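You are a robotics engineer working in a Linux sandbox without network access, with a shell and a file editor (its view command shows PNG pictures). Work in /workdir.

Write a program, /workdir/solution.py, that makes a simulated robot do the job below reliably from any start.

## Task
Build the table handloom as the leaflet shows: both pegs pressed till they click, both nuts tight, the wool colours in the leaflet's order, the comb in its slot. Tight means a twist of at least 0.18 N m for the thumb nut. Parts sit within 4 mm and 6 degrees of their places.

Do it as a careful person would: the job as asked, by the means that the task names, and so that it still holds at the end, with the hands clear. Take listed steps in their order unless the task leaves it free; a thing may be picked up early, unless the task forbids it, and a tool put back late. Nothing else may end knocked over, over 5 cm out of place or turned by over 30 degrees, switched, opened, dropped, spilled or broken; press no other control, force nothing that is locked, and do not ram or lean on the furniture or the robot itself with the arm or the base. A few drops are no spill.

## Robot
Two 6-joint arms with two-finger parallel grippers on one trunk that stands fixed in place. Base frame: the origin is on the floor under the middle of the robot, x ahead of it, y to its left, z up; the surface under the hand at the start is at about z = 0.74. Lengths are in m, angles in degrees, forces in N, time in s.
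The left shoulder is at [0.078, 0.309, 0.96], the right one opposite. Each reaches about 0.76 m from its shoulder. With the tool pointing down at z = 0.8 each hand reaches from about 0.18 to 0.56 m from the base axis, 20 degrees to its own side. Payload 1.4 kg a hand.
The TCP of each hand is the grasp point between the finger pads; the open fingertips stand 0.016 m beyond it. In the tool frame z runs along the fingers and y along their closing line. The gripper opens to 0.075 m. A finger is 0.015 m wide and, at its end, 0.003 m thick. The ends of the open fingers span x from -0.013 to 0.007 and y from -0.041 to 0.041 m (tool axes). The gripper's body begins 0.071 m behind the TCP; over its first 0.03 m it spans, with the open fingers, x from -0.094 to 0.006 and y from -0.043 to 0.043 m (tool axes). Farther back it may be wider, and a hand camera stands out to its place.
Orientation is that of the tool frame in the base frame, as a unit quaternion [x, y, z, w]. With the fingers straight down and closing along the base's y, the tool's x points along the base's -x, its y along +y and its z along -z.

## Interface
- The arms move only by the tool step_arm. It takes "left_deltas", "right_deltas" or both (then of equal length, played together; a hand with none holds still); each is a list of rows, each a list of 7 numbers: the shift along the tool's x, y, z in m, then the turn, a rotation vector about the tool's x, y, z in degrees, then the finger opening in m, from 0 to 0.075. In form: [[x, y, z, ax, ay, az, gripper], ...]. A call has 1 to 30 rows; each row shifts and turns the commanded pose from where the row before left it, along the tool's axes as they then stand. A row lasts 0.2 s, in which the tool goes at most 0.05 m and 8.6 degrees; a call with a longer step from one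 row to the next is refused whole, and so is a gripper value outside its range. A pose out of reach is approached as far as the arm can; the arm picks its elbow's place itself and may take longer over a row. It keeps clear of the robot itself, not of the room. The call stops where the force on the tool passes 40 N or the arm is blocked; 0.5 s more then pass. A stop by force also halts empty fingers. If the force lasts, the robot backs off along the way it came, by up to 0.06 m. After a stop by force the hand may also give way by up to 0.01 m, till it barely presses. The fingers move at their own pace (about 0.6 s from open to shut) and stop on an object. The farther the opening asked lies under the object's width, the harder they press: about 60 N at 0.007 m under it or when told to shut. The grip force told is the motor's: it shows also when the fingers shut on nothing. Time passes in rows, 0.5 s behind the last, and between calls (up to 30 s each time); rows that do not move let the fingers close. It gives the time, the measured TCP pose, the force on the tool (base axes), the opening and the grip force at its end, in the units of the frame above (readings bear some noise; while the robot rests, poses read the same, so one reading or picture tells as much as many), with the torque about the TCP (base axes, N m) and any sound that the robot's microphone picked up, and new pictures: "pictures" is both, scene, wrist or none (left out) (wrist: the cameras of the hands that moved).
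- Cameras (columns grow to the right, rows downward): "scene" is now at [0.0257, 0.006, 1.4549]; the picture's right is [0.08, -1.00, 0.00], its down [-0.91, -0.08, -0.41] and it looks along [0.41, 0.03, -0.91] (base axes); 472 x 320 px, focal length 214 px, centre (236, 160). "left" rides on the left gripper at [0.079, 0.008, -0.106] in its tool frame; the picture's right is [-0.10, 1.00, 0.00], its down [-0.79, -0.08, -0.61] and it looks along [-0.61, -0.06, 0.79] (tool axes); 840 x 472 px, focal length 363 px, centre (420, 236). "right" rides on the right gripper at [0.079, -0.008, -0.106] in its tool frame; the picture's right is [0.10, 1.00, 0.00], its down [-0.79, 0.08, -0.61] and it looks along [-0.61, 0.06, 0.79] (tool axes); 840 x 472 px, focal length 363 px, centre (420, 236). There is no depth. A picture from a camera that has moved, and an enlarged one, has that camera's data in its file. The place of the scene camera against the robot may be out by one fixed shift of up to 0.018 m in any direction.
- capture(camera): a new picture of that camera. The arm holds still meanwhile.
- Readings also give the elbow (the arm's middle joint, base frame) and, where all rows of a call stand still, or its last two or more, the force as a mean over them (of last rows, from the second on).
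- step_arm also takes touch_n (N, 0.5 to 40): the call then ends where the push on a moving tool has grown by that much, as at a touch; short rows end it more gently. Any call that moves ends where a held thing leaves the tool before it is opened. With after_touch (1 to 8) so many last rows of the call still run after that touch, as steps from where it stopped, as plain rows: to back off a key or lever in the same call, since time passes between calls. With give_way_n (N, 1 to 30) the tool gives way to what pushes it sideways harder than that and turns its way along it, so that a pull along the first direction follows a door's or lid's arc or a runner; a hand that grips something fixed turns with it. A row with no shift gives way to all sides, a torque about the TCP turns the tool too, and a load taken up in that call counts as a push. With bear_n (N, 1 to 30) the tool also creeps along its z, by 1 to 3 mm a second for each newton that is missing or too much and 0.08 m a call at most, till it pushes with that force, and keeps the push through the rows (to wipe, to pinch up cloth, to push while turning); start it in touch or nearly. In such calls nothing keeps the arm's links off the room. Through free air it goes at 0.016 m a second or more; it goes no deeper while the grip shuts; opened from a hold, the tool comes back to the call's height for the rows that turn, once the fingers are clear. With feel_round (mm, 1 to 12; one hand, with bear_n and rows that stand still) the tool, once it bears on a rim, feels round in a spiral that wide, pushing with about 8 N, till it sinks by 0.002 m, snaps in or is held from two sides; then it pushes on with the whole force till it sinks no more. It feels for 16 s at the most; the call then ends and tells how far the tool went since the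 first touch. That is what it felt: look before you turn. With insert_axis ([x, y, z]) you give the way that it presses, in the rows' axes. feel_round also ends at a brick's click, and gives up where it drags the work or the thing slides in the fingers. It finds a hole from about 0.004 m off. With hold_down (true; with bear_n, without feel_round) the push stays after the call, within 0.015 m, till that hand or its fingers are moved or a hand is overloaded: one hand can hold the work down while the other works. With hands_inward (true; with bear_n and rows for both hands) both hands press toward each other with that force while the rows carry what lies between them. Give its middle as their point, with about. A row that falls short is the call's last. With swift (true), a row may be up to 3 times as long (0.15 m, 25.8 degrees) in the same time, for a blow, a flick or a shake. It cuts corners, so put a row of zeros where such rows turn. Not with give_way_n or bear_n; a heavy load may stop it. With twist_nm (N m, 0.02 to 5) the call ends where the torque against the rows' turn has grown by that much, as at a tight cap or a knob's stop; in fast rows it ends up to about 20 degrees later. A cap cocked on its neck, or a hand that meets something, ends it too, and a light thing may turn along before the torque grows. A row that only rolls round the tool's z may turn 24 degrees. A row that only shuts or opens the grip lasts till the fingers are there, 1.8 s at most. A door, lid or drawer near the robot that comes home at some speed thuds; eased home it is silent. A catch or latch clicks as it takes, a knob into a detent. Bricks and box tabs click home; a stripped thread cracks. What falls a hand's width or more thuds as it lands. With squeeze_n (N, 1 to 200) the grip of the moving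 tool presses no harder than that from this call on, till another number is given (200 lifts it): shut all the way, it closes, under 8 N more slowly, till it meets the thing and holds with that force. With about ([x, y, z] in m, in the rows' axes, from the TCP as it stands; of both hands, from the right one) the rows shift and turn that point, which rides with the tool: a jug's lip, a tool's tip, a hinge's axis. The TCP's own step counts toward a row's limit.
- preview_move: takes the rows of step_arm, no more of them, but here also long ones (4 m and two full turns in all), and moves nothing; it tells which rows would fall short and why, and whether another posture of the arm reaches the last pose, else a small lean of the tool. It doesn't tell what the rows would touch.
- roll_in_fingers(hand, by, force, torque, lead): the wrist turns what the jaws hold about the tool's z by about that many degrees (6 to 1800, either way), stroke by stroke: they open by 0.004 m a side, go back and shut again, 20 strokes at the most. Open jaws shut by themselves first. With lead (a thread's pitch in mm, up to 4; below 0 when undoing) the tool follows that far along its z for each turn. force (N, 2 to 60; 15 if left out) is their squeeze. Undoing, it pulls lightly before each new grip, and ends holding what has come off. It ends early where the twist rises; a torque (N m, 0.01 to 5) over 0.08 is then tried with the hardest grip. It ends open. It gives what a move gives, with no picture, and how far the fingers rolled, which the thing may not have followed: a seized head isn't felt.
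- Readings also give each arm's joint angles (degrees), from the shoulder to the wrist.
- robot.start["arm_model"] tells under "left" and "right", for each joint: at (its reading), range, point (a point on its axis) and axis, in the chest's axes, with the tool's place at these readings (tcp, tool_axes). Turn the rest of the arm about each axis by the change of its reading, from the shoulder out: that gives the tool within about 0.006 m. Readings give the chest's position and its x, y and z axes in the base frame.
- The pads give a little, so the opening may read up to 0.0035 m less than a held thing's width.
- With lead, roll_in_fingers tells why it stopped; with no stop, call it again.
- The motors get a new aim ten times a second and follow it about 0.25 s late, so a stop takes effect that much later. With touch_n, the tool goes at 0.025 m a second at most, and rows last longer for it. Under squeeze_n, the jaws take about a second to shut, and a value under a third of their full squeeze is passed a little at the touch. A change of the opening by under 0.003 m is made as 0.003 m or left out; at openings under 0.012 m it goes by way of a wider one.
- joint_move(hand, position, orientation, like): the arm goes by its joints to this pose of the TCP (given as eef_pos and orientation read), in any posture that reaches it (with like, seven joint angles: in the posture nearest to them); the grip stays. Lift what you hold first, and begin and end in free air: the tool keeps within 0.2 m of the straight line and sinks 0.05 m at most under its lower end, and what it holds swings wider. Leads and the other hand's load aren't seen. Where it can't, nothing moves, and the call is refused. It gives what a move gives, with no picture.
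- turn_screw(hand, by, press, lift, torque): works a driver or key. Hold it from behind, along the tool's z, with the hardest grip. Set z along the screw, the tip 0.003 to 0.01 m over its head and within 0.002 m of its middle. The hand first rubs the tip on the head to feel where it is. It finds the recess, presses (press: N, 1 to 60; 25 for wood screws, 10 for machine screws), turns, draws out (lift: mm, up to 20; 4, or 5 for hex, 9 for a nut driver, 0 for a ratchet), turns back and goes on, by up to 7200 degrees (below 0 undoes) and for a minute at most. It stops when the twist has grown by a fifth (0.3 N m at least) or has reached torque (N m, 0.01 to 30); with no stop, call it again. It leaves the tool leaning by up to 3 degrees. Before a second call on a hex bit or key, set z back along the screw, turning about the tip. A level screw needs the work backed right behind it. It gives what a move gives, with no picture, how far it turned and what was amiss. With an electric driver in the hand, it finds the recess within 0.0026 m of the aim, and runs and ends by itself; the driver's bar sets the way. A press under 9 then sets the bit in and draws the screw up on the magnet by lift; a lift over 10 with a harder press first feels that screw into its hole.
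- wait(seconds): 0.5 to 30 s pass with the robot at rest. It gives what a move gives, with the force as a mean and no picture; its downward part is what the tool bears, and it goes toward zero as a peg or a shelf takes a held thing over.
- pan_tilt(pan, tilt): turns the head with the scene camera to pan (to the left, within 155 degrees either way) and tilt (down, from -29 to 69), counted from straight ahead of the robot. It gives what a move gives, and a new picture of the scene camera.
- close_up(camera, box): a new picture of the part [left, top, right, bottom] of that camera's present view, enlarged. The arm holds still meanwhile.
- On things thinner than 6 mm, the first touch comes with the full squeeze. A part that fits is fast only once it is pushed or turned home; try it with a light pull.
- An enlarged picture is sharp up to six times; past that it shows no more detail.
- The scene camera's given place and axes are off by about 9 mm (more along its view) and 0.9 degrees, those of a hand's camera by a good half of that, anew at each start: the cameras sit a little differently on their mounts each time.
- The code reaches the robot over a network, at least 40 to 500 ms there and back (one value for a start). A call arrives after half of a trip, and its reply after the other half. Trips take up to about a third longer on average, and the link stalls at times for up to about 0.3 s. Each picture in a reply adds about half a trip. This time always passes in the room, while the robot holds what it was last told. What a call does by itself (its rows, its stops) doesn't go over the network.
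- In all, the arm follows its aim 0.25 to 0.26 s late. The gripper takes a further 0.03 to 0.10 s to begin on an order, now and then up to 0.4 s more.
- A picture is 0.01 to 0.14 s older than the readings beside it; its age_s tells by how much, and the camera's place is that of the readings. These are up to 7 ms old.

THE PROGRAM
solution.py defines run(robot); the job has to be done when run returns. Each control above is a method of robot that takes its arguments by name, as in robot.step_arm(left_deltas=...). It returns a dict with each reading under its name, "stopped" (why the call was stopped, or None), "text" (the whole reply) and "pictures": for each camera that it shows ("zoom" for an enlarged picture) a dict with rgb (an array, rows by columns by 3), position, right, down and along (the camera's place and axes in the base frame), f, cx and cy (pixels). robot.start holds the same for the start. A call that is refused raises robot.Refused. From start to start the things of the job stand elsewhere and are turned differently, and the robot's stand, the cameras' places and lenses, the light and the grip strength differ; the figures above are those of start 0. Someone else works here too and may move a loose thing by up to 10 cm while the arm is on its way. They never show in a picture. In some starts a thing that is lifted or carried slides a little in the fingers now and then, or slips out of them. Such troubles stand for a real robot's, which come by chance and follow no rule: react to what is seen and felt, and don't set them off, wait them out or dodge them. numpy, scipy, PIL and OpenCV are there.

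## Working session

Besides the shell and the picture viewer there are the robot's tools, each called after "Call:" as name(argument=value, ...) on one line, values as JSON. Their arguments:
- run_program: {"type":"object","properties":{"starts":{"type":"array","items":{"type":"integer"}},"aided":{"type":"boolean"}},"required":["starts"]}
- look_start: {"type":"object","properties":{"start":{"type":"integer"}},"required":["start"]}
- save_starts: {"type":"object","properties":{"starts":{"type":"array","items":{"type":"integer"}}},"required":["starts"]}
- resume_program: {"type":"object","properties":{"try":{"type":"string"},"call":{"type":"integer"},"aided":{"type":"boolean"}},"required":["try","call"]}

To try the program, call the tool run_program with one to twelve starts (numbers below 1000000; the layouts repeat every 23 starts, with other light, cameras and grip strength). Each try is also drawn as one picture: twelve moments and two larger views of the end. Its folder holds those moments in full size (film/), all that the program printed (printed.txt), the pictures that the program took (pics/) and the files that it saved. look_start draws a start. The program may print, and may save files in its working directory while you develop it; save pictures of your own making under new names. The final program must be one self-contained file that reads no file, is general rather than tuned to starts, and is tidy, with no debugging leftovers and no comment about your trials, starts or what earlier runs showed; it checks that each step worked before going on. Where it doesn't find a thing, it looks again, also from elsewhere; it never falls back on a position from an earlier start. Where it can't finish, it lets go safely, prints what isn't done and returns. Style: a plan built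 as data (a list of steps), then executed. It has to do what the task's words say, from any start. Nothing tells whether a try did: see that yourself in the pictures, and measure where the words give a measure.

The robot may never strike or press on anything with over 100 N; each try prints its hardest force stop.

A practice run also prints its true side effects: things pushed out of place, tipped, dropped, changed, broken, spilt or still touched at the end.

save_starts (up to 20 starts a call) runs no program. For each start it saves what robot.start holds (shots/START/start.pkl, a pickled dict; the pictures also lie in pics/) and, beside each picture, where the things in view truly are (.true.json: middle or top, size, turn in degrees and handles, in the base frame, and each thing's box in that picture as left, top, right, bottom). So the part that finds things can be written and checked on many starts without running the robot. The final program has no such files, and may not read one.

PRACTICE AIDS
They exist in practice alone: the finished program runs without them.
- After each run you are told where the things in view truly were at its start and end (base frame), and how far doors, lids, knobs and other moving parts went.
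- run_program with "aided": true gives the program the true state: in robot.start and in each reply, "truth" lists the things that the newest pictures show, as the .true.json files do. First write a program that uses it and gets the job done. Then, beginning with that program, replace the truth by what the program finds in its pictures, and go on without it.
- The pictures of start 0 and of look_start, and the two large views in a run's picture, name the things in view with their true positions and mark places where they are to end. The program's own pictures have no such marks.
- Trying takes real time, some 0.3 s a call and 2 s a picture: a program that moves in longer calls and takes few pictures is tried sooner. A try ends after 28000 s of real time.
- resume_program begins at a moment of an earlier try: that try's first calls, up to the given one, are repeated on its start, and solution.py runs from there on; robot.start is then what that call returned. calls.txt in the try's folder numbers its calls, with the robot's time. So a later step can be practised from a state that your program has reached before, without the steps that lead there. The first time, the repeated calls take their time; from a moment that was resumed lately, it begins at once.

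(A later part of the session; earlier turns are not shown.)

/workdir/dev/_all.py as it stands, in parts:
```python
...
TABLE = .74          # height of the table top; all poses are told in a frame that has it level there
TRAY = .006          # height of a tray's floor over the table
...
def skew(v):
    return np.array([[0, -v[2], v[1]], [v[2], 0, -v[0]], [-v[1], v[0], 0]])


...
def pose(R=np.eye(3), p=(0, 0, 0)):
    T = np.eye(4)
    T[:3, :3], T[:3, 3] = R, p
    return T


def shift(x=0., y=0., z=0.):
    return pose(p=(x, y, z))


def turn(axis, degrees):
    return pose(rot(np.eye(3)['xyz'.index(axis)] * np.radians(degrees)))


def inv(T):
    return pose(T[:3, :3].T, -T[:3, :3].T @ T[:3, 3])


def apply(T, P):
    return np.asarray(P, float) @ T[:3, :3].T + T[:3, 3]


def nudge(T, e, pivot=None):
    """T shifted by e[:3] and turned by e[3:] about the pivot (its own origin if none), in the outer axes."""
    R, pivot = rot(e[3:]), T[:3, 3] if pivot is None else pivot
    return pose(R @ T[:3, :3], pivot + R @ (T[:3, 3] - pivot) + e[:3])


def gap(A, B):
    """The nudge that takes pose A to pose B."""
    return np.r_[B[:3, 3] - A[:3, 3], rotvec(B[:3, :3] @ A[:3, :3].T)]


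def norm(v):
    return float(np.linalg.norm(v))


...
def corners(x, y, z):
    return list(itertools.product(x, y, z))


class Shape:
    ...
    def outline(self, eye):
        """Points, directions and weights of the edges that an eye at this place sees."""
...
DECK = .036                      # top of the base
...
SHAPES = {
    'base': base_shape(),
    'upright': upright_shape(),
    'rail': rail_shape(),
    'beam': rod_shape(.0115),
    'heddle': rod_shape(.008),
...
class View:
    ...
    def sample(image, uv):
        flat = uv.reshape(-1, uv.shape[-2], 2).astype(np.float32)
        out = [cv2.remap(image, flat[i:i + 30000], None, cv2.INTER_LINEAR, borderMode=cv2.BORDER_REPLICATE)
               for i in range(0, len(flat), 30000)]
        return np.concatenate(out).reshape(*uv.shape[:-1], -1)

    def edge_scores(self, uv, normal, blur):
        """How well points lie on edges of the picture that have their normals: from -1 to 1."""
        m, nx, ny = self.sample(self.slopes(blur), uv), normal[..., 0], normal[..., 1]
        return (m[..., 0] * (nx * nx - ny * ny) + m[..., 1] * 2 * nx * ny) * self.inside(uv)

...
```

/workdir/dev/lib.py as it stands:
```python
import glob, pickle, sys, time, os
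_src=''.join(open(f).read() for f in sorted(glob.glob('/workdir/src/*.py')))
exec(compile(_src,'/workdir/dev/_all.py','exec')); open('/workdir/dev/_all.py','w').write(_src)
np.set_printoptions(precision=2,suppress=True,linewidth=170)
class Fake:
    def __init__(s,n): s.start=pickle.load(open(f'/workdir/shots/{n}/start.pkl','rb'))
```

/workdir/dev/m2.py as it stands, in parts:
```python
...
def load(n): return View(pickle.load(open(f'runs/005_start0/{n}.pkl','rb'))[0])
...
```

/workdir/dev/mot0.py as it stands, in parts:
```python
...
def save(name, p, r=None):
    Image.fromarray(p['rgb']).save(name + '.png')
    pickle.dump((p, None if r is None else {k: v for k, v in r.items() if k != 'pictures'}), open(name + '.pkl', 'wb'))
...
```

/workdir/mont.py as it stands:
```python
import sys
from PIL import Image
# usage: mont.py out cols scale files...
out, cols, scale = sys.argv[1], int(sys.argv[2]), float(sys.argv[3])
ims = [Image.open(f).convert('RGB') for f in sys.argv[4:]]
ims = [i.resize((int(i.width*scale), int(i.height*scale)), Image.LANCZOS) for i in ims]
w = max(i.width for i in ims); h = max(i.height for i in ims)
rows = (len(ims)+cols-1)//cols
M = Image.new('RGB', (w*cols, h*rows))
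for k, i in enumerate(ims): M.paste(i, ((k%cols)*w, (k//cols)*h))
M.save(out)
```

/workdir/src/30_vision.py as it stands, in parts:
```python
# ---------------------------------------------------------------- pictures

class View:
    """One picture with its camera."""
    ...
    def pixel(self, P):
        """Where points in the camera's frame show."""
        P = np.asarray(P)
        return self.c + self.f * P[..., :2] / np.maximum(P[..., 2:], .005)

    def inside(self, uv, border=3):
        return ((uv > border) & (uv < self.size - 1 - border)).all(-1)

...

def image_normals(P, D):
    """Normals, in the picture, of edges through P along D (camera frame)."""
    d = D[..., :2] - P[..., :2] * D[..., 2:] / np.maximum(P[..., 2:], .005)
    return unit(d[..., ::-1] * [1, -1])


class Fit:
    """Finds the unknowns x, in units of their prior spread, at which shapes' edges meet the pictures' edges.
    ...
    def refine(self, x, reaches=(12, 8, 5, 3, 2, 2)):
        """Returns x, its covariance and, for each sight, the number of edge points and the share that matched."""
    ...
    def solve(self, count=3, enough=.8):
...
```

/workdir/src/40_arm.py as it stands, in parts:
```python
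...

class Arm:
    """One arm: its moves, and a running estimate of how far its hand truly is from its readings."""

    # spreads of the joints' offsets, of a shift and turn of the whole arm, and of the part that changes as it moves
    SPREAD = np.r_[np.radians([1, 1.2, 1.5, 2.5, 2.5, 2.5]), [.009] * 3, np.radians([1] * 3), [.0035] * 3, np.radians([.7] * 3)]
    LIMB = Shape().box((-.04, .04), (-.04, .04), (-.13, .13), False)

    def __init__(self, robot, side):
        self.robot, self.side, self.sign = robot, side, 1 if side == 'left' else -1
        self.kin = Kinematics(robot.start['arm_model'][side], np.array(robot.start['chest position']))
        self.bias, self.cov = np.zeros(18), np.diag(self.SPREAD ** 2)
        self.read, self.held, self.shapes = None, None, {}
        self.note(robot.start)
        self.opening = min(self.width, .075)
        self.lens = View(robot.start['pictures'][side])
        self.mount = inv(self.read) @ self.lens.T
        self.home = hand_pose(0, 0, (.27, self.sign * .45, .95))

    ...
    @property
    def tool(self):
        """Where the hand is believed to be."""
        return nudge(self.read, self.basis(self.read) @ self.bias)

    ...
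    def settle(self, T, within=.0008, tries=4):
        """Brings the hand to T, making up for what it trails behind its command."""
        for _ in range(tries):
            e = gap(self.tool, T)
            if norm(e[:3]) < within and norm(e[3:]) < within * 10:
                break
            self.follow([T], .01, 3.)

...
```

```bash
cd /workdir; cat > src/31_tmp.py <<'E'
def stitch(tiles):
    """One picture made of enlargements of the same view."""
    f = tiles[0]['f']
    spans = np.array([[(np.array(c) - (t['cx'], t['cy'])) * f / t['f'] for c in ((0, 0), t['rgb'].shape[1::-1])] for t in tiles])
    low = spans[:, 0].min(0)
    size = tuple(int(n) for n in spans[:, 1].max(0) - low)
    total, weight = np.zeros((size[1], size[0], 3), np.float32), np.zeros((size[1], size[0], 1), np.float32)
    for t, (corner, _) in zip(tiles, spans):
        k = f / t['f']
        M = np.c_[k * np.eye(2), corner - low + (k - 1) / 2]
        total += cv2.warpAffine(t['rgb'].astype(np.float32), M, size)
        weight += cv2.warpAffine(np.ones(t['rgb'].shape[:2], np.float32), M, size)[..., None]
    return dict(tiles[0], rgb=(total / np.maximum(weight, 1e-3)).astype(np.uint8), cx=-low[0], cy=-low[1])
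E
cat > dev/t.py <<'E'
exec(open('/workdir/dev/lib.py').read())
from PIL import Image
for n in range(12):
    d=pickle.load(open(f'runs/009_start{n}/survey.pkl','rb'))
    print([t['f'] for t in d['tiles']][:3])
    m=stitch(d['tiles']); Image.fromarray(m['rgb']).save(f'v/m{n}.png')
E
python dev/t.py; python mont.py v/a.png 2 .7 v/m[0-9].png v/m1[01].png
```

```text
[750.1, 750.5, 750.1]
[789.9, 790.4, 789.9]
[813.8, 813.8, 813.8]
[617.6, 617.6, 617.2]
[760.4, 760.8, 760.4]
[739.8, 739.8, 739.8]
[643.1, 643.5, 643.5]
[785.2, 784.7, 785.2]
[817.3, 817.3, 817.3]
[719.5, 719.5, 719.0]
[722.7, 722.7, 722.7]
[834.6, 834.6, 834.6]
```

View /workdir/v/a.png

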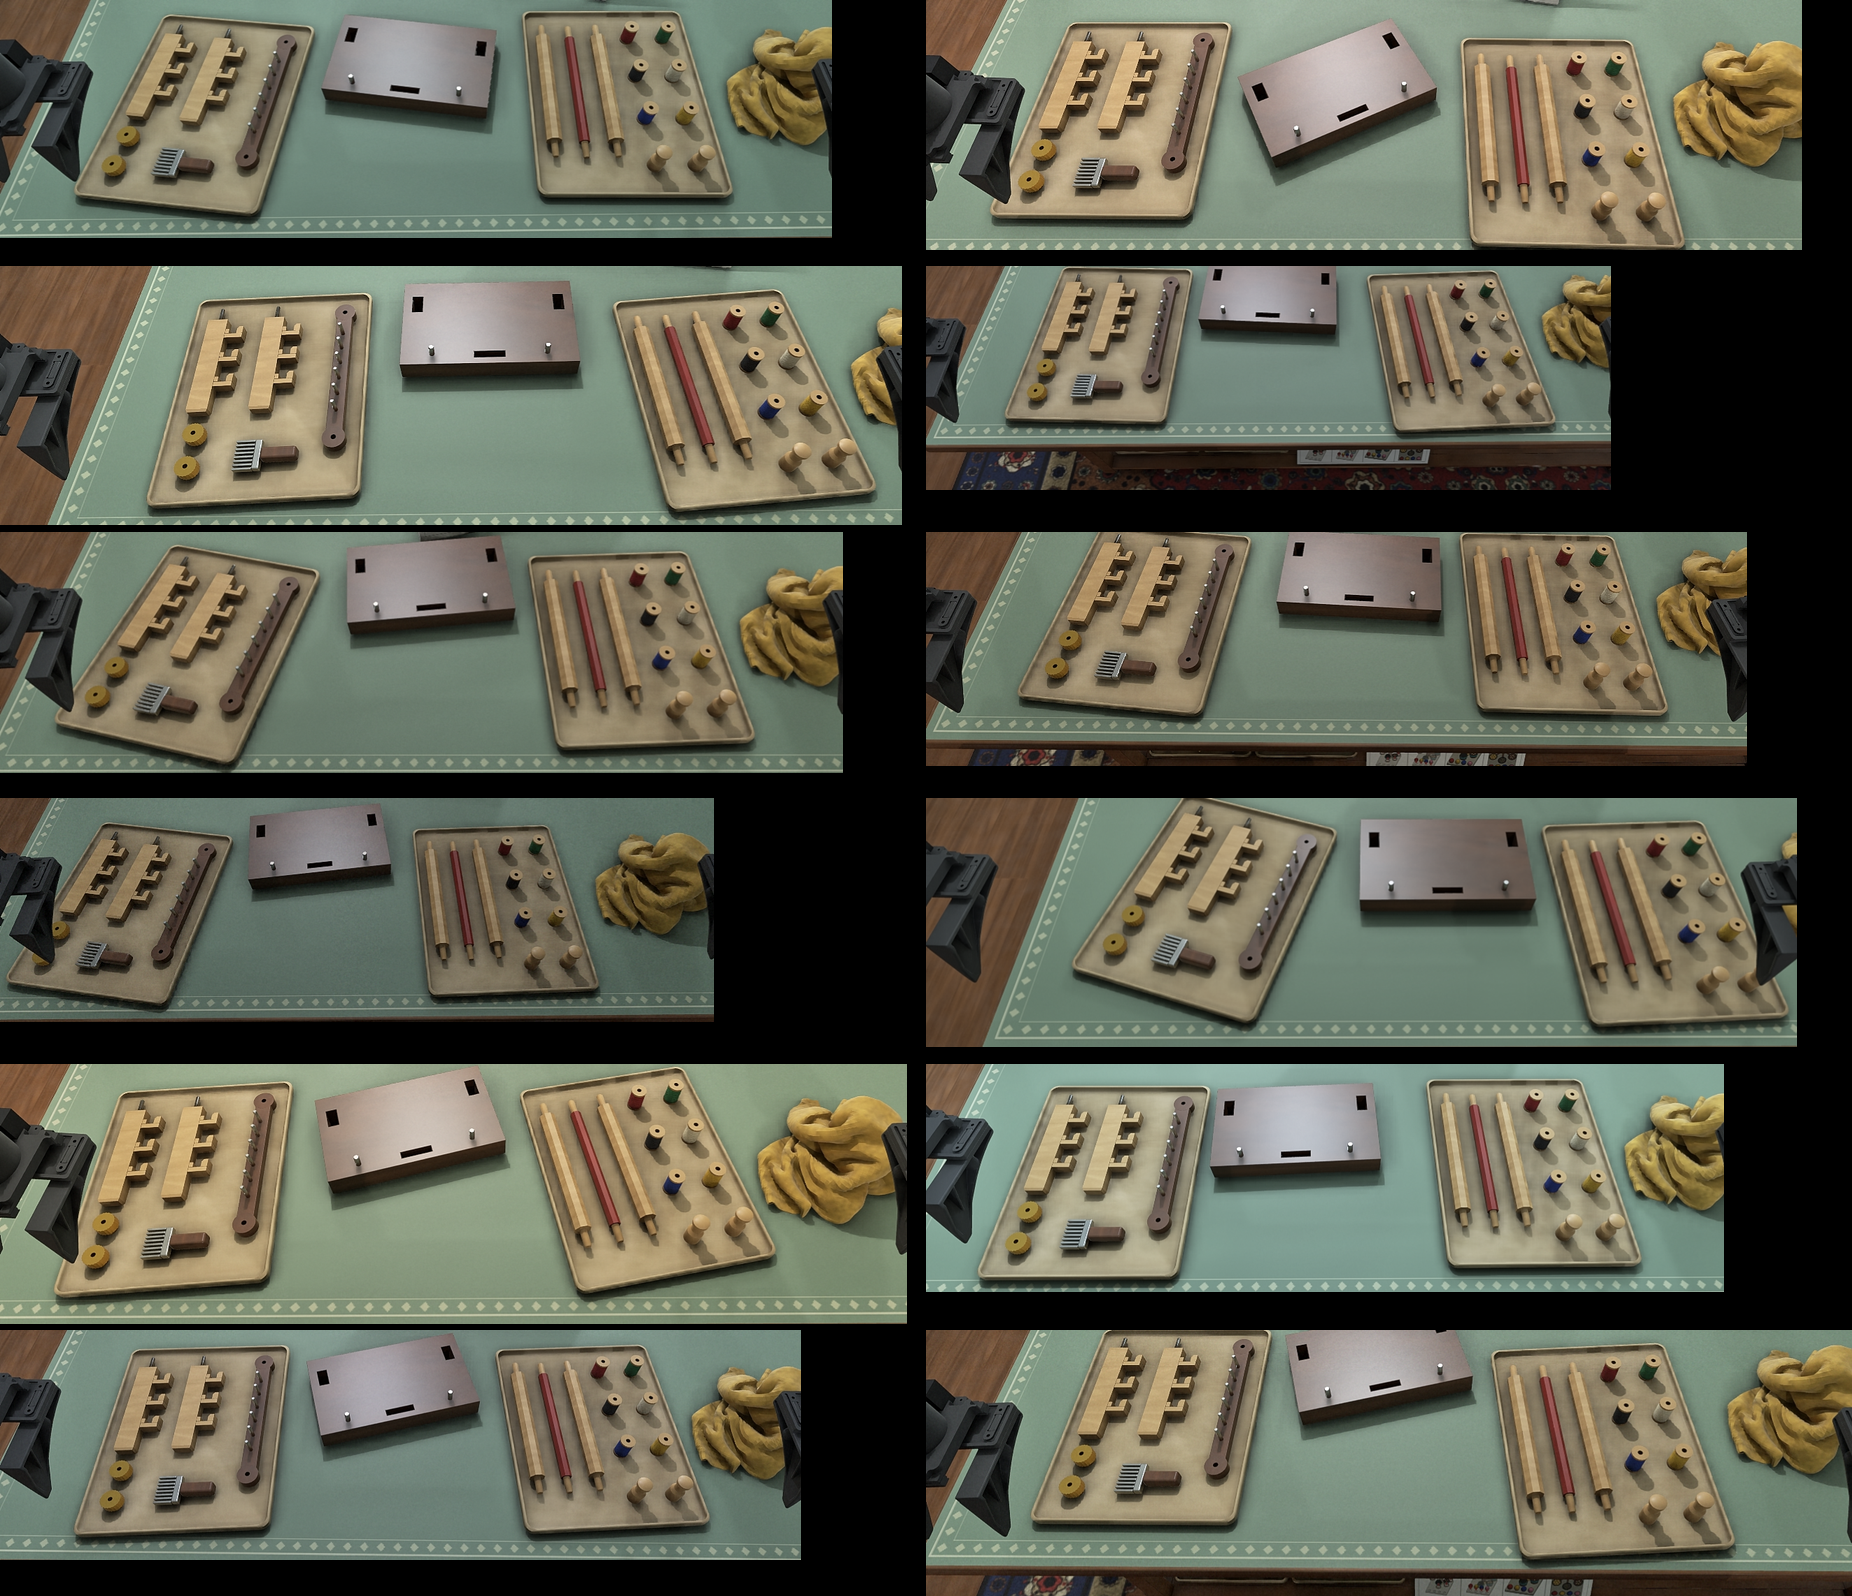

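```bash
cd /workdir; python - <<'E'
s=open('src/30_vision.py').read()
st=open('src/31_tmp.py').read()
s=s.replace("def image_normals(P, D):", st+"\n\ndef image_normals(P, D):")
open('src/30_vision.py','w').write(s)
E
rm src/31_tmp.py
cat > src/50_world.py <<'E'
# ---------------------------------------------------------------- what is where

def spread(mm, degrees, lever=(0, 0, 0)):
    """A square root of a pose's covariance; the turns are about a point that lies the lever behind its origin."""
    M = np.eye(6)
    M[:3, 3:] = -skew(lever)
    sizes = np.r_[np.ones(3) * mm / 1000, np.radians(np.ones(3) * degrees)]
    return (M * sizes)[:, sizes > 0]


class Node:
    """Something with a pose (rel) on a parent, or in the room if it has none, and a doubt about that pose."""

    parent, rel, root = None, None, np.zeros((6, 0))

    @property
    def T(self):
        return self.rel if self.parent is None else self.parent.T @ self.rel

    def line(self):
        return (self.parent.line() if self.parent else []) + [self]

    def doubt(self):
        return self.root

    def learn(self, root, x, cov):
        self.rel = nudge(self.rel, root @ x)


class Lens(Node):
    """A camera, on an arm or on the head."""

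    def __init__(self, robot, name, picture, arm=None):
        self.robot, self.name, self.parent, self.frame = robot, name, arm, View(picture)
        self.rel = inv(arm.read) @ self.frame.T if arm else self.frame.T

    def window(self, points, margin):
        """The box of the picture round these points, or None if that is nearly all of it."""
        uv, size = self.frame.pixel(apply(inv(self.T), points)), self.frame.size
        depth = max(apply(inv(self.T), points)[:, 2].min(), .05)
        share = max(((np.ptp(uv, axis=0) + 2 * margin * self.frame.f / depth) / size).max(), 1 / (3 if self.parent else 6))
        corner = np.clip((uv.min(0) + uv.max(0) - size * share) / 2, 0, size * (1 - share))
        return [float(v) for v in (*corner, *(corner + size * share))] if share < .8 else None

    def picture(self, box=None):
        if box is None:
            return self.robot.capture(camera=self.name)['pictures'][self.name]
        return self.robot.close_up(camera=self.name, box=box)['pictures']['zoom']

    def view(self, points=None, margin=.02):
        view = View(self.picture(None if points is None else self.window(points, margin)))
        view.lens = self
        return view


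class Part(Node):
    def __init__(self, kind, name=None):
        self.kind, self.name, self.shape, self.fitted = kind, name or kind, SHAPES[kind], False

    def put(self, parent, T, mm, degrees, pivot=None):
        """Notes that the part is at T, on this parent; the spreads count along the parent's axes."""
        self.parent, self.rel = parent, T if parent is None else inv(parent.T) @ T
        self.root = spread(mm, degrees, self.rel[:3, 3] - (self.rel[:3, 3] if pivot is None else pivot))

    def lay(self, T, mm=2., degrees=1.5):
        self.put(None, T, (mm, mm, mm / 2), (.2, .2, degrees), apply(T, self.shape.middle))

    @property
    def carrier(self):
        first = self.line()[0]
        return first if isinstance(first, Arm) else None

    @property
    def middle(self):
        return apply(self.T, self.shape.middle)

    @property
    def points(self):
        return apply(self.T, self.shape.skin)


class Match:
    """Parts fitted to views, together with all that they and the cameras ride on."""

    def __init__(self, views, parts, screens=(), count=3):
        self.pairs = [(view, part) for view in views for part in parts if self.shows(view, part)]
        self.nodes = list(dict.fromkeys(n for view, part in self.pairs for n in view.lens.line() + part.line()))
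        self.roots = [node.doubt() for node in self.nodes]
        self.ends = np.cumsum([0] + [root.shape[1] for root in self.roots])
        self.rels, self.screens = [node.rel for node in self.nodes], screens
        self.x, self.cov, self.quality = np.zeros(self.ends[-1]), np.eye(self.ends[-1]), []
        if self.pairs:
            sights = [(view, part.shape, part.carrier) for view, part in self.pairs]
            self.fit = Fit(sights, self.place, self.ends[-1], self.blockers)
            self.x, self.cov, self.quality = self.fit.solve(count) if count else self.fit.refine(self.x, (5, 3, 2, 2))

    @staticmethod
    def shows(view, part):
        P = apply(inv(view.lens.T), part.points)
        return (view.inside(view.pixel(P), -20) & (P[:, 2] > .02) & (P[:, 2] < (.5 if view.lens.parent else 2))).any()

    def poses(self, x):
        out = {None: np.eye(4)}
        for node, rel, root, a, b in zip(self.nodes, self.rels, self.roots, self.ends, self.ends[1:]):
            out[node] = out[node.parent] @ (nudge(rel, root @ x[a:b]) if x[a:b].any() else rel)
        return out

    def place(self, x):
        poses = self.poses(x)
        back = {view.lens: inv(poses[view.lens]) for view, _ in self.pairs}
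        return [back[view.lens] @ poses[part] for view, part in self.pairs]

    def blockers(self, x):
        poses, lists = self.poses(x), {}
        for lens in {view.lens for view, _ in self.pairs}:
            back = inv(poses[lens])
            lists[lens] = [(node, (shape, back @ (poses[node] if node in poses else node.T) @ T, margin))
                           for screen in self.screens for node, shape, T, margin in screen(lens)]
        return [[entry for node, entry in lists[view.lens] if node is not part] for view, part in self.pairs]

    def share(self, part, lens=None):
        """The number of the part's edge points that should show, and the share of them that do."""
        found = [q for (view, p), q in zip(self.pairs, self.quality) if p is part and lens in (None, view.lens)]
        count = sum(n for n, _ in found)
        return count, sum(n * share for n, share in found) / max(count, 1)

    def accept(self):
        for node, root, a, b in zip(self.nodes, self.roots, self.ends, self.ends[1:]):
            node.learn(root, self.x[a:b], self.cov[a:b, a:b])
        return self


E
cat > dev/t.py <<'E'
exec(open('/workdir/dev/lib.py').read())
for n in range(12):
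    d=pickle.load(open(f'runs/009_start{n}/survey.pkl','rb'))
    v=View(stitch(d['tiles']))
    th={t['name']:t for t in d['truth']} if isinstance(d['truth'],list) else None
    img=cv2.GaussianBlur(v.rgb.astype(np.float32),(0,0),1.5)+2
    ch=np.log(img[...,[0,2]]/img[...,1:2]); 
    green=(img[...,1]>img[...,0]*1.05)&(img[...,1]>img[...,2])
    ref=np.median(img[green],0)
    def col(p):
        uv=v.pixel(apply(inv(v.T),p)); c=img[int(uv[1]),int(uv[0])]/ref; return np.array([np.log(c[0]/c[1]),np.log(c[2]/c[1]),np.log(c[1])])
    print(n,ref)
E
python dev/t.py
```

```text
0 [110.29 134.21 121.34]
1 [136.35 154.56 135.88]
2 [128.59 150.72 132.7 ]
3 [115.9  137.08 125.03]
4 [110.09 127.47 111.85]
5 [109.41 125.82 108.52]
6 [ 92.96 109.74  99.79]
7 [108.95 130.32 115.37]
8 [137.7  153.66 126.39]
9 [129.16 159.74 148.12]
10 [111.79 131.63 120.91]
11 [121.85 143.17 125.72]
```

```bash
cd /workdir; python - <<'E'
w=open('src/50_world.py').read()
i=w.index('def spread'); j=w.index('class Lens')
open('src/35_node.py','w').write('# ---------------------------------------------------------------- what is where\n\n'+w[i:j])
open('src/50_world.py','w').write('# ---------------------------------------------------------------- cameras and parts\n\n'+w[j:])
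a=open('src/40_arm.py').read()
a=a.replace('class Arm:','class Arm(Node):').replace('def tool(self):','def rel(self):').replace('self.tool','self.T')
a=a.replace("""        self.lens = View(robot.start['pictures'][side])
        self.mount = inv(self.read) @ self.lens.T
""","""        self.lens = Lens(robot, side, robot.start['pictures'][side], self)
""").replace("(.27, self.sign * .45, .95)","(.19, self.sign * .53, .97)")
open('src/40_arm.py','w').write(a)
E
cat > src/55_survey.py <<'E'
# ---------------------------------------------------------------- finding parts

def lying(shape, R):
    """The shape turned by R, with its middle over the origin and its lowest point at height nought."""
    middle = apply(R, shape.middle)
    return shift(-middle[0], -middle[1], -apply(R, shape.skin)[:, 2].min()) @ R


SAME = np.eye(4)
# For each kind, the ways it may lie, the usual one first: its turn, and after how many degrees of yaw it looks the same.
RESTS = {
    'base': [(SAME, 360)],
    'upright': [(turn('x', -90), 360), (turn('x', 90), 360), (turn('y', 90), 360)],
    'rail': [(SAME, 180), (turn('y', 90), 360)],
    'beam': [(SAME, 180)],
    'heddle': [(SAME, 180)],
    'comb': [(turn('y', 90), 360)],
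    'nut': [(SAME, 0), (turn('x', 180), 0), (turn('x', 90), 360)],
    'peg': [(SAME, 0), (turn('x', 90), 360)],
    'bobbin': [(SAME, 0), (turn('x', 90), 180)],
}


class Survey:
    """A sharp picture of the whole work area from the head, and searches in it."""

    AREA = (.24, .78), (-.66, .72)

    def __init__(self, lens, picture=None):
        self.view = View(picture or stitch([lens.picture(box) for box in self.tiles(lens)]))
        self.view.lens = lens
        image = cv2.GaussianBlur(self.view.rgb.astype(np.float32), (0, 0), 1.2) + 2
        green = (image[..., 1] > image[..., 0] * 1.05) & (image[..., 1] > image[..., 2])
        image = np.log(image / np.median(image[green], 0).astype(np.float32))
        self.tints = np.dstack([image[..., 0] - image[..., 1], image[..., 2] - image[..., 1], image[..., 1]])

    def tiles(self, lens):
        frame = lens.frame
        uv = frame.pixel(apply(inv(lens.T), corners(*self.AREA, (TABLE,))))
        low, high = np.maximum(uv.min(0), 0), np.minimum(uv.max(0), frame.size)
        size = frame.size * frame.f / 780
        xs, ys = (np.linspace(a, b - s, int(np.ceil((b - a) / (s - 2)))) for a, b, s in zip(low, high, size))
        return [[float(v) for v in (x, y, x + size[0], y + size[1])] for y in ys for x in xs]

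    def tint(self, P):
        """Redness, blueness and brightness at these points, against those of the table cloth."""
        uv = self.view.pixel(apply(inv(self.view.lens.T), P))
        return np.where(self.view.inside(uv)[..., None], View.sample(self.tints, uv), np.nan)

    def grid(self, step, z):
        x, y = (np.arange(a, b, step) for a, b in self.AREA)
        return np.stack(np.broadcast_arrays(x[:, None], y[None], z), -1)

    def candidates(self, shape, rest, period, spots, count):
        """Poses at which the shape's edges suit the picture best."""
        view, back = self.view, inv(self.view.lens.T)
        yaws = np.arange(0, period, min(12, np.degrees(.007 / shape.radius))) if period else [0]
        cells, found = np.floor(spots[:, :2] / .15) @ (1, 100), []
        for cell in np.unique(cells):
            here = spots[cells == cell]
            C = apply(back, here).astype(np.float32)
            for yaw in yaws:
                R = turn('z', yaw) @ rest
                P, D, W = shape.outline(apply(inv(shift(*here.mean(0)) @ R), view.lens.T[:3, 3]))
                chosen = np.linspace(0, len(P) - 1, min(len(P), 60)).astype(int)
                P, D, W = apply(R, P[chosen]) @ back[:3, :3].T, D[chosen] @ (back @ R)[:3, :3].T, W[chosen]
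                normal = image_normals(C.mean(0) + P, D).astype(np.float32)
                score = view.edge_scores(view.pixel(C[:, None] + P.astype(np.float32)), normal, 1.8) @ W / W.sum()
                found += [(score[i], here[i], R) for i in np.argsort(-score)[:12]]
        kept = []
        for score, spot, R in sorted(found, key=lambda f: -f[0]):
            if len(kept) < count and all(norm(spot - s) > .012 or norm(R - Q) > .5 for _, s, Q in kept):
                kept.append((score, spot, R))
        return [(score, shift(*spot) @ R) for score, spot, R in kept]


E
cat > dev/t.py <<'E'
exec(open('/workdir/dev/lib.py').read())
for n in map(int,sys.argv[1:]):
    d=pickle.load(open(f'runs/009_start{n}/survey.pkl','rb'))
    lens=Lens(None,'scene',d['full'])
    S=Survey(lens,stitch(d['tiles']))
    for kind,cnt in dict(base=1,upright=2,rail=1,beam=2,heddle=1,comb=1,nut=2,peg=2,bobbin=6).items():
        t=time.time()
        sh=SHAPES[kind]; R,per=RESTS[kind][0]; rest=lying(sh,R)
        G=S.grid(.004 if per else .002,TABLE+(0 if kind=='base' else TRAY))
        tint=S.tint(G+apply(rest,sh.middle))
        spots=G[tint[...,0]>.15]
        c=S.candidates(sh,rest,per,spots,cnt+3)
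        print(n,kind,len(spots),'%.1fs'%(time.time()-t))
        for sc,T in c:
            p=Part(kind); p.lay(T,4,3); m=Match([S.view],[p],count=0).accept()
            print('   %.2f'%sc,m.share(p),p.middle,S.tint(p.middle[None])[0])
E
python dev/t.py 6
```

```text
6 base 17360 12.6s
   0.63 (381, 0.9448818897637795) [0.58 0.12 0.77] [0.19 0.12 0.25]
   0.45 (381, 0.6745406824146981) [0.57 0.12 0.77] [0.19 0.12 0.25]
   0.37 (413, 0.5447941888619855) [0.4  0.4  0.77] [ 0.25 -0.12  0.15]
   0.33 (413, 0.4721549636803874) [ 0.42 -0.26  0.77] [ 0.31 -0.2  -0.05]
6 upright 17974 8.7s
   0.28 (407, 0.4668304668304668) [ 0.52 -0.14  0.75] [ 0.29 -0.08 -0.41]
   0.28 (372, 0.4220430107526882) [ 0.51 -0.12  0.75] [ 0.25 -0.09 -0.25]
   0.27 (419, 0.5799522673031027) [ 0.48 -0.14  0.75] [ 0.29 -0.05 -0.37]
   0.27 (419, 0.5513126491646778) [ 0.49 -0.14  0.75] [ 0.28 -0.06 -0.36]
   0.27 (403, 0.48883374689826303) [0.32 0.5  0.75] [ 0.25 -0.12 -0.08]
6 rail 17400 8.0s
   0.32 (479, 0.5031315240083507) [ 0.47 -0.09  0.77] [ 0.26 -0.09 -0.45]
   0.32 (486, 0.9506172839506173) [0.46 0.36 0.77] [ 0.4  -0.04 -0.72]
   0.32 (495, 0.4121212121212121) [ 0.46 -0.1   0.77] [ 0.29 -0.13  0.19]
   0.30 (496, 0.5020161290322581) [ 0.46 -0.15  0.77] [ 0.76  0.06 -0.7 ]
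6 beam 17954 4.7s
   0.57 (256, 0.953125) [ 0.46 -0.1   0.76] [ 0.3  -0.14  0.16]
   0.57 (256, 0.578125) [ 0.46 -0.15  0.76] [ 0.7   0.1  -0.56]
   0.55 (255, 0.9254901960784314) [ 0.47 -0.2   0.76] [ 0.33 -0.19  0.07]
   0.52 (236, 0.6440677966101694) [0.5  0.11 0.76] [ 0.49 -0.28 -1.83]
   0.49 (238, 0.49159663865546216) [0.51 0.08 0.76] [ 0.44 -0.3  -1.83]
6 heddle 17974 4.7s
   0.61 (246, 0.983739837398374) [ 0.47 -0.15  0.75] [ 0.71  0.1  -0.59]
   0.54 (214, 0.677570093457944) [ 0.62 -0.2   0.75] [ 0.32 -0.24 -0.95]
   0.54 (236, 0.6440677966101694) [0.51 0.12 0.75] [ 0.43 -0.27 -1.62]
   0.52 (246, 0.7764227642276422) [ 0.44 -0.15  0.75] [ 0.68  0.08 -0.56]
6 comb 17944 3.2s
   0.42 (219, 0.7579908675799086) [0.35 0.47 0.75] [ 0.44 -0.09 -0.68]
   0.33 (231, 0.5238095238095238) [0.45 0.5  0.75] [ 0.25 -0.1   0.03]
   0.32 (187, 0.45454545454545453) [0.52 0.23 0.75] [ 0.26  0.08 -0.08]
   0.31 (232, 0.5646551724137931) [ 0.57 -0.53  0.75] [ 0.41 -0.6  -0.64]
6 nut 71881 0.3s
   0.64 (86, 0.872093023255814) [0.4  0.56 0.76] [ 0.36 -0.69 -0.15]
   0.47 (85, 0.7529411764705882) [0.35 0.37 0.75] [ 0.41 -0.05 -0.6 ]
   0.43 (84, 0.5357142857142857) [ 0.35 -0.11  0.75] [ 0.35 -0.26 -0.16]
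   0.42 (86, 0.47674418604651164) [0.64 0.01 0.75] [ 0.31  0.   -2.03]
   0.42 (85, 0.7176470588235294) [ 0.36 -0.2   0.76] [ 0.36 -0.25 -0.21]
6 peg 68578 0.3s
   0.62 (88, 0.7840909090909091) [ 0.41 -0.25  0.77] [ 0.28  0.3  -1.48]
   0.52 (101, 0.7524752475247525) [ 0.49 -0.25  0.77] [ 0.43 -0.17 -2.14]
   0.51 (104, 0.7307692307692307) [ 0.57 -0.24  0.77] [ 1.31 -0.08 -1.98]
   0.51 (86, 1.0) [ 0.34 -0.26  0.77] [ 0.4  -0.34 -0.71]
   0.50 (97, 0.8247422680412371) [ 0.41 -0.31  0.77] [ 0.4  -0.83 -0.67]
6 bobbin 69990 0.3s
   0.66 (189, 0.9365079365079365) [ 0.42 -0.25  0.76] [ 0.33 -0.14 -0.28]
   0.65 (189, 0.9153439153439153) [ 0.5  -0.25  0.76] [ 0.37 -0.24 -0.74]
   0.59 (190, 0.9789473684210527) [ 0.58 -0.31  0.76] [ 0.1  -0.42 -0.8 ]
   0.58 (188, 0.9308510638297872) [ 0.58 -0.25  0.76] [ 0.74 -0.26 -1.14]
   0.57 (188, 0.9787234042553191) [ 0.42 -0.31  0.76] [ 0.36 -0.38 -0.3 ]
   0.48 (185, 0.7513513513513513) [ 0.35 -0.32  0.76] [ 0.37 -0.22 -0.13]
   0.38 (192, 0.9375) [ 0.5  -0.31  0.76] [ 0.29 -0.19 -0.4 ]
   0.36 (189, 0.5555555555555556) [0.39 0.55 0.76] [ 0.5  -0.94 -0.49]
   0.34 (189, 0.6084656084656085) [ 0.51 -0.52  0.76] [ 0.48 -0.92 -1.02]
```

```bash
cd /workdir; cat > dev/truth.py <<'E'
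def true_poses(truth):
    """truth list -> [(name, kind, T)] for things as they lie at the start"""
    out=[]
    yaw_tray=[t['yaw'] for t in truth if t['name']=='bobbin rail'][0]
    for t in truth:
        n=t['name']; c=np.array(t['centre'])
        kind={'loom base':'base','warp beam':'beam','red heddle rod':'heddle','loom upright':'upright','bobbin rail':'rail','small beating comb':'comb','warping peg':'peg','thumb nut':'nut'}.get(n,'bobbin' if 'bobbin' in n else None)
        if kind is None: continue
        R={'base':turn('z',t['yaw']+90),'upright':turn('z',yaw_tray+90)@turn('x',90),'comb':turn('z',t['yaw']+90)@turn('y',90)}.get(kind,turn('z',t['yaw']+90) if kind in('beam','heddle','rail') else np.eye(4))
        out.append((n,kind,shift(c[0],c[1],TABLE+(0 if kind=='base' else TRAY))@lying(SHAPES[kind],R)))
    return out
E
cat > dev/t.py <<'E'
exec(open('/workdir/dev/lib.py').read()); exec(open('/workdir/dev/truth.py').read())
CORE={'base':[(0,y,DECK) for y in (-.08,0,.08)]+[(-.078,0,.02)],'upright':[(0,0,z) for z in (.02,.08,.14)],'rail':[(.008,-.05,.014),(-.008,.05,.014),(0,.09,.01),(0,-.09,.01)],'beam':[(0,y,0) for y in (-.07,0,.07)],'heddle':[(0,y,0) for y in (-.07,0,.07)],'comb':[(0,0,.06),(0,0,.03)],'nut':[(0,0,.008)],'peg':[(0,0,.015),(0,0,.045)],'bobbin':[(0,0,.01)]}
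st={}
for n in range(12):
    d=pickle.load(open(f'runs/009_start{n}/survey.pkl','rb'))
    lens=Lens(None,'scene',d['full']); lens.root=spread(9,.9)
    S=Survey(lens,stitch(d['tiles']))
    parts=[]
    for name,kind,T in true_poses(d['truth']):
        p=Part(kind,name); p.lay(T,1,.7); parts.append(p)
    t=time.time(); T0=lens.T
    m=Match([S.view],parts).accept()
    print(n,'%.1fs'%(time.time()-t),gap(T0,lens.T)*[1e3,1e3,1e3,57,57,57],np.array([m.share(p)[1] for p in parts]))
    for p in parts:
        if m.share(p)[1]>.6:
            for i,c in enumerate(S.tint(apply(p.T,CORE[p.kind]))): st.setdefault((p.name,i),[]).append(c)
    b=parts[0]
    st.setdefault(('cloth',0),[]).extend(S.tint(apply(b.T,[(-.13,0,0),(-.09,0,0),(-.18,.1,0),(0,.16,0)])))
    b=[p for p in parts if p.kind=='rail'][0]
    st.setdefault(('tray',0),[]).extend(S.tint(apply(b.T,[(.035,0,0),(-.035,0,0),(.035,.08,0),(-.035,.08,0)])))
for k,v in st.items(): print(k,len(v),np.median(v,0),np.min(v,0),np.max(v,0))
E
python dev/t.py
```

```text
0 0.6s [-8.53 -1.61 -1.03  0.8   0.24 -0.32] [0.98 0.83 0.94 0.92 0.91 0.88 0.93 0.95 0.92 0.95 0.87 0.96 0.93 0.72 0.98 1.  ]
1 0.6s [ 1.51  9.5  -3.43  0.93 -0.28  0.24] [0.99 0.88 0.97 0.83 0.91 0.92 0.96 0.82 0.93 0.95 0.93 0.95 0.9  0.73 0.98 1.  ]
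2 0.6s [ 3.73 -4.99 -0.38  0.5  -0.16 -0.35] [0.96 0.87 0.8  0.86 0.89 0.91 0.92 0.85 0.91 0.96 0.84 0.94 0.85 0.7  0.94 1.  ]
3 1.4s [  2.89 -11.98   5.77   1.03   0.85   0.19] [0.49 0.84 0.72 0.83 0.4  0.24 0.4  1.   0.95 0.93 0.94 0.86 0.99 0.43 0.92 0.29]
4 0.5s [ -9.88   3.92 -11.31   0.28  -0.55   0.07] [0.95 0.83 0.77 0.86 0.88 0.87 0.95 0.86 0.89 0.88 0.92 0.95 0.91 0.68 0.97 1.  ]
5 1.4s [  4.67 -14.4   -3.9   -0.05   0.35   0.38] [0.75 0.84 0.8  0.9  0.59 0.63 0.53 0.86 0.95 0.97 0.95 0.97 0.9  0.66 0.94 0.41]
6 0.5s [-3.9  -1.14 -8.72  0.13 -0.89 -0.09] [0.99 0.94 0.96 0.95 0.7  0.66 0.96 0.93 0.93 0.94 0.97 0.9  0.9  0.73 1.   0.55]
7 0.5s [-7.27 -7.45 -1.76 -0.99  0.56 -0.37] [0.97 0.77 0.71 0.77 0.86 0.83 0.85 0.93 0.85 0.92 0.9  0.92 0.93 0.7  0.92 1.  ]
8 0.5s [-13.66  -1.28  -2.37   0.57  -0.07  -0.04] [0.97 0.8  0.86 0.82 0.9  0.9  0.94 0.84 0.9  0.96 0.81 0.93 0.93 0.67 0.97 1.  ]
9 1.5s [ 2.15 -4.2  -5.24  0.53  0.52 -0.03] [0.41 0.82 0.89 0.86 0.4  0.21 0.46 0.85 0.98 0.94 0.85 0.94 0.93 0.28 0.89 0.22]
10 0.6s [-0.71  2.31 -7.23 -0.93  0.41  0.1 ] [0.98 0.83 0.89 0.94 0.55 0.9  0.9  0.82 0.98 0.96 0.93 0.94 0.97 0.52 0.97 0.37]
11 0.5s [-2.02 -7.02 -0.55  0.68 -0.07  0.43] [0.94 0.81 0.85 0.92 0.91 0.88 0.92 0.83 0.91 0.97 0.9  0.93 0.91 0.64 0.98 1.  ]
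('loom base', 0) 10 [0.24 0.09 0.  ] [ 0.2   0.03 -0.31] [0.31 0.12 0.16]
('loom base', 1) 10 [0.19 0.12 0.22] [ 0.17  0.09 -0.15] [0.25 0.14 0.26]
('loom base', 2) 10 [0.21 0.12 0.17] [0.19 0.09 0.04] [0.25 0.13 0.25]
('loom base', 3) 10 [ 0.43 -0.24 -1.5 ] [ 0.38 -0.27 -1.65] [ 0.53 -0.22 -1.42]
('warp beam', 0) 24 [ 0.31 -0.17  0.13] [ 0.26 -0.21 -0.02] [ 0.36 -0.11  0.22]
('warp beam', 1) 24 [ 0.32 -0.19  0.07] [ 0.26 -0.23 -0.08] [ 0.37 -0.12  0.16]
('warp beam', 2) 24 [ 0.33 -0.19  0.05] [ 0.27 -0.23 -0.09] [ 0.36 -0.13  0.15]
('red heddle rod', 0) 12 [ 0.79  0.08 -0.66] [ 0.76  0.05 -0.93] [ 0.93  0.1  -0.59]
('red heddle rod', 1) 12 [ 0.75  0.09 -0.63] [ 0.7   0.04 -0.93] [ 0.92  0.1  -0.55]
('red heddle rod', 2) 12 [ 0.78  0.08 -0.72] [ 0.73  0.06 -1.  ] [ 0.93  0.1  -0.61]
('loom upright', 0) 18 [ 0.31 -0.2   0.16] [ 0.28 -0.23  0.11] [ 0.33 -0.17  0.2 ]
('loom upright', 1) 18 [ 0.31 -0.2   0.16] [ 0.27 -0.23  0.12] [ 0.34 -0.15  0.21]
('loom upright', 2) 18 [ 0.31 -0.19  0.18] [ 0.27 -0.22  0.12] [ 0.33 -0.14  0.23]
('bobbin rail', 0) 9 [ 0.25 -0.05 -0.46] [ 0.2  -0.11 -0.65] [ 0.28  0.04 -0.29]
('bobbin rail', 1) 9 [ 0.38 -0.02 -0.5 ] [ 0.32 -0.08 -0.66] [ 0.43  0.05 -0.33]
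('bobbin rail', 2) 9 [ 0.37 -0.02 -0.49] [ 0.31 -0.06 -0.61] [ 0.4   0.05 -0.34]
('bobbin rail', 3) 9 [ 0.33  0.04 -0.3 ] [ 0.23 -0.01 -0.4 ] [0.38 0.11 0.05]
('red wool bobbin', 0) 12 [ 1.2   0.04 -1.78] [ 1.14 -0.   -2.09] [ 1.38  0.07 -1.65]
('blue wool bobbin', 0) 12 [-0.06  0.82 -1.57] [-0.11  0.76 -1.99] [ 0.06  0.86 -1.44]
('cream wool bobbin', 0) 12 [ 0.22 -0.09 -0.33] [ 0.21 -0.11 -0.47] [ 0.25 -0.06 -0.11]
('green wool bobbin', 0) 12 [-0.45 -0.37 -1.05] [-0.5  -0.46 -1.35] [-0.43 -0.33 -0.92]
('yellow wool bobbin', 0) 12 [ 0.39 -0.88 -0.58] [ 0.37 -0.96 -0.71] [ 0.41 -0.84 -0.48]
('black wool bobbin', 0) 12 [ 0.18  0.08 -1.87] [ 0.15  0.02 -2.39] [ 0.34  0.1  -1.62]
('small beating comb', 0) 9 [ 0.42 -0.07 -0.61] [ 0.38 -0.1  -0.74] [ 0.45 -0.02 -0.52]
('small beating comb', 1) 9 [0.15 0.1  0.05] [ 0.12 -0.07 -0.58] [0.44 0.11 0.16]
('warping peg', 0) 12 [ 0.4  -0.34 -0.66] [ 0.39 -0.42 -0.94] [ 0.42 -0.3  -0.5 ]
('warping peg', 1) 12 [ 0.33 -0.2   0.05] [ 0.3  -0.21  0.  ] [ 0.35 -0.19  0.07]
('thumb nut', 0) 7 [ 0.35 -0.64 -0.12] [ 0.34 -0.66 -0.16] [ 0.36 -0.62 -0.11]
('cloth', 0) 48 [0.   0.01 0.02] [-0.03 -0.06 -1.01] [0.16 0.06 0.1 ]
('tray', 0) 48 [ 0.24 -0.09  0.07] [ 0.01 -0.12 -0.72] [0.35 0.03 0.16]
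```

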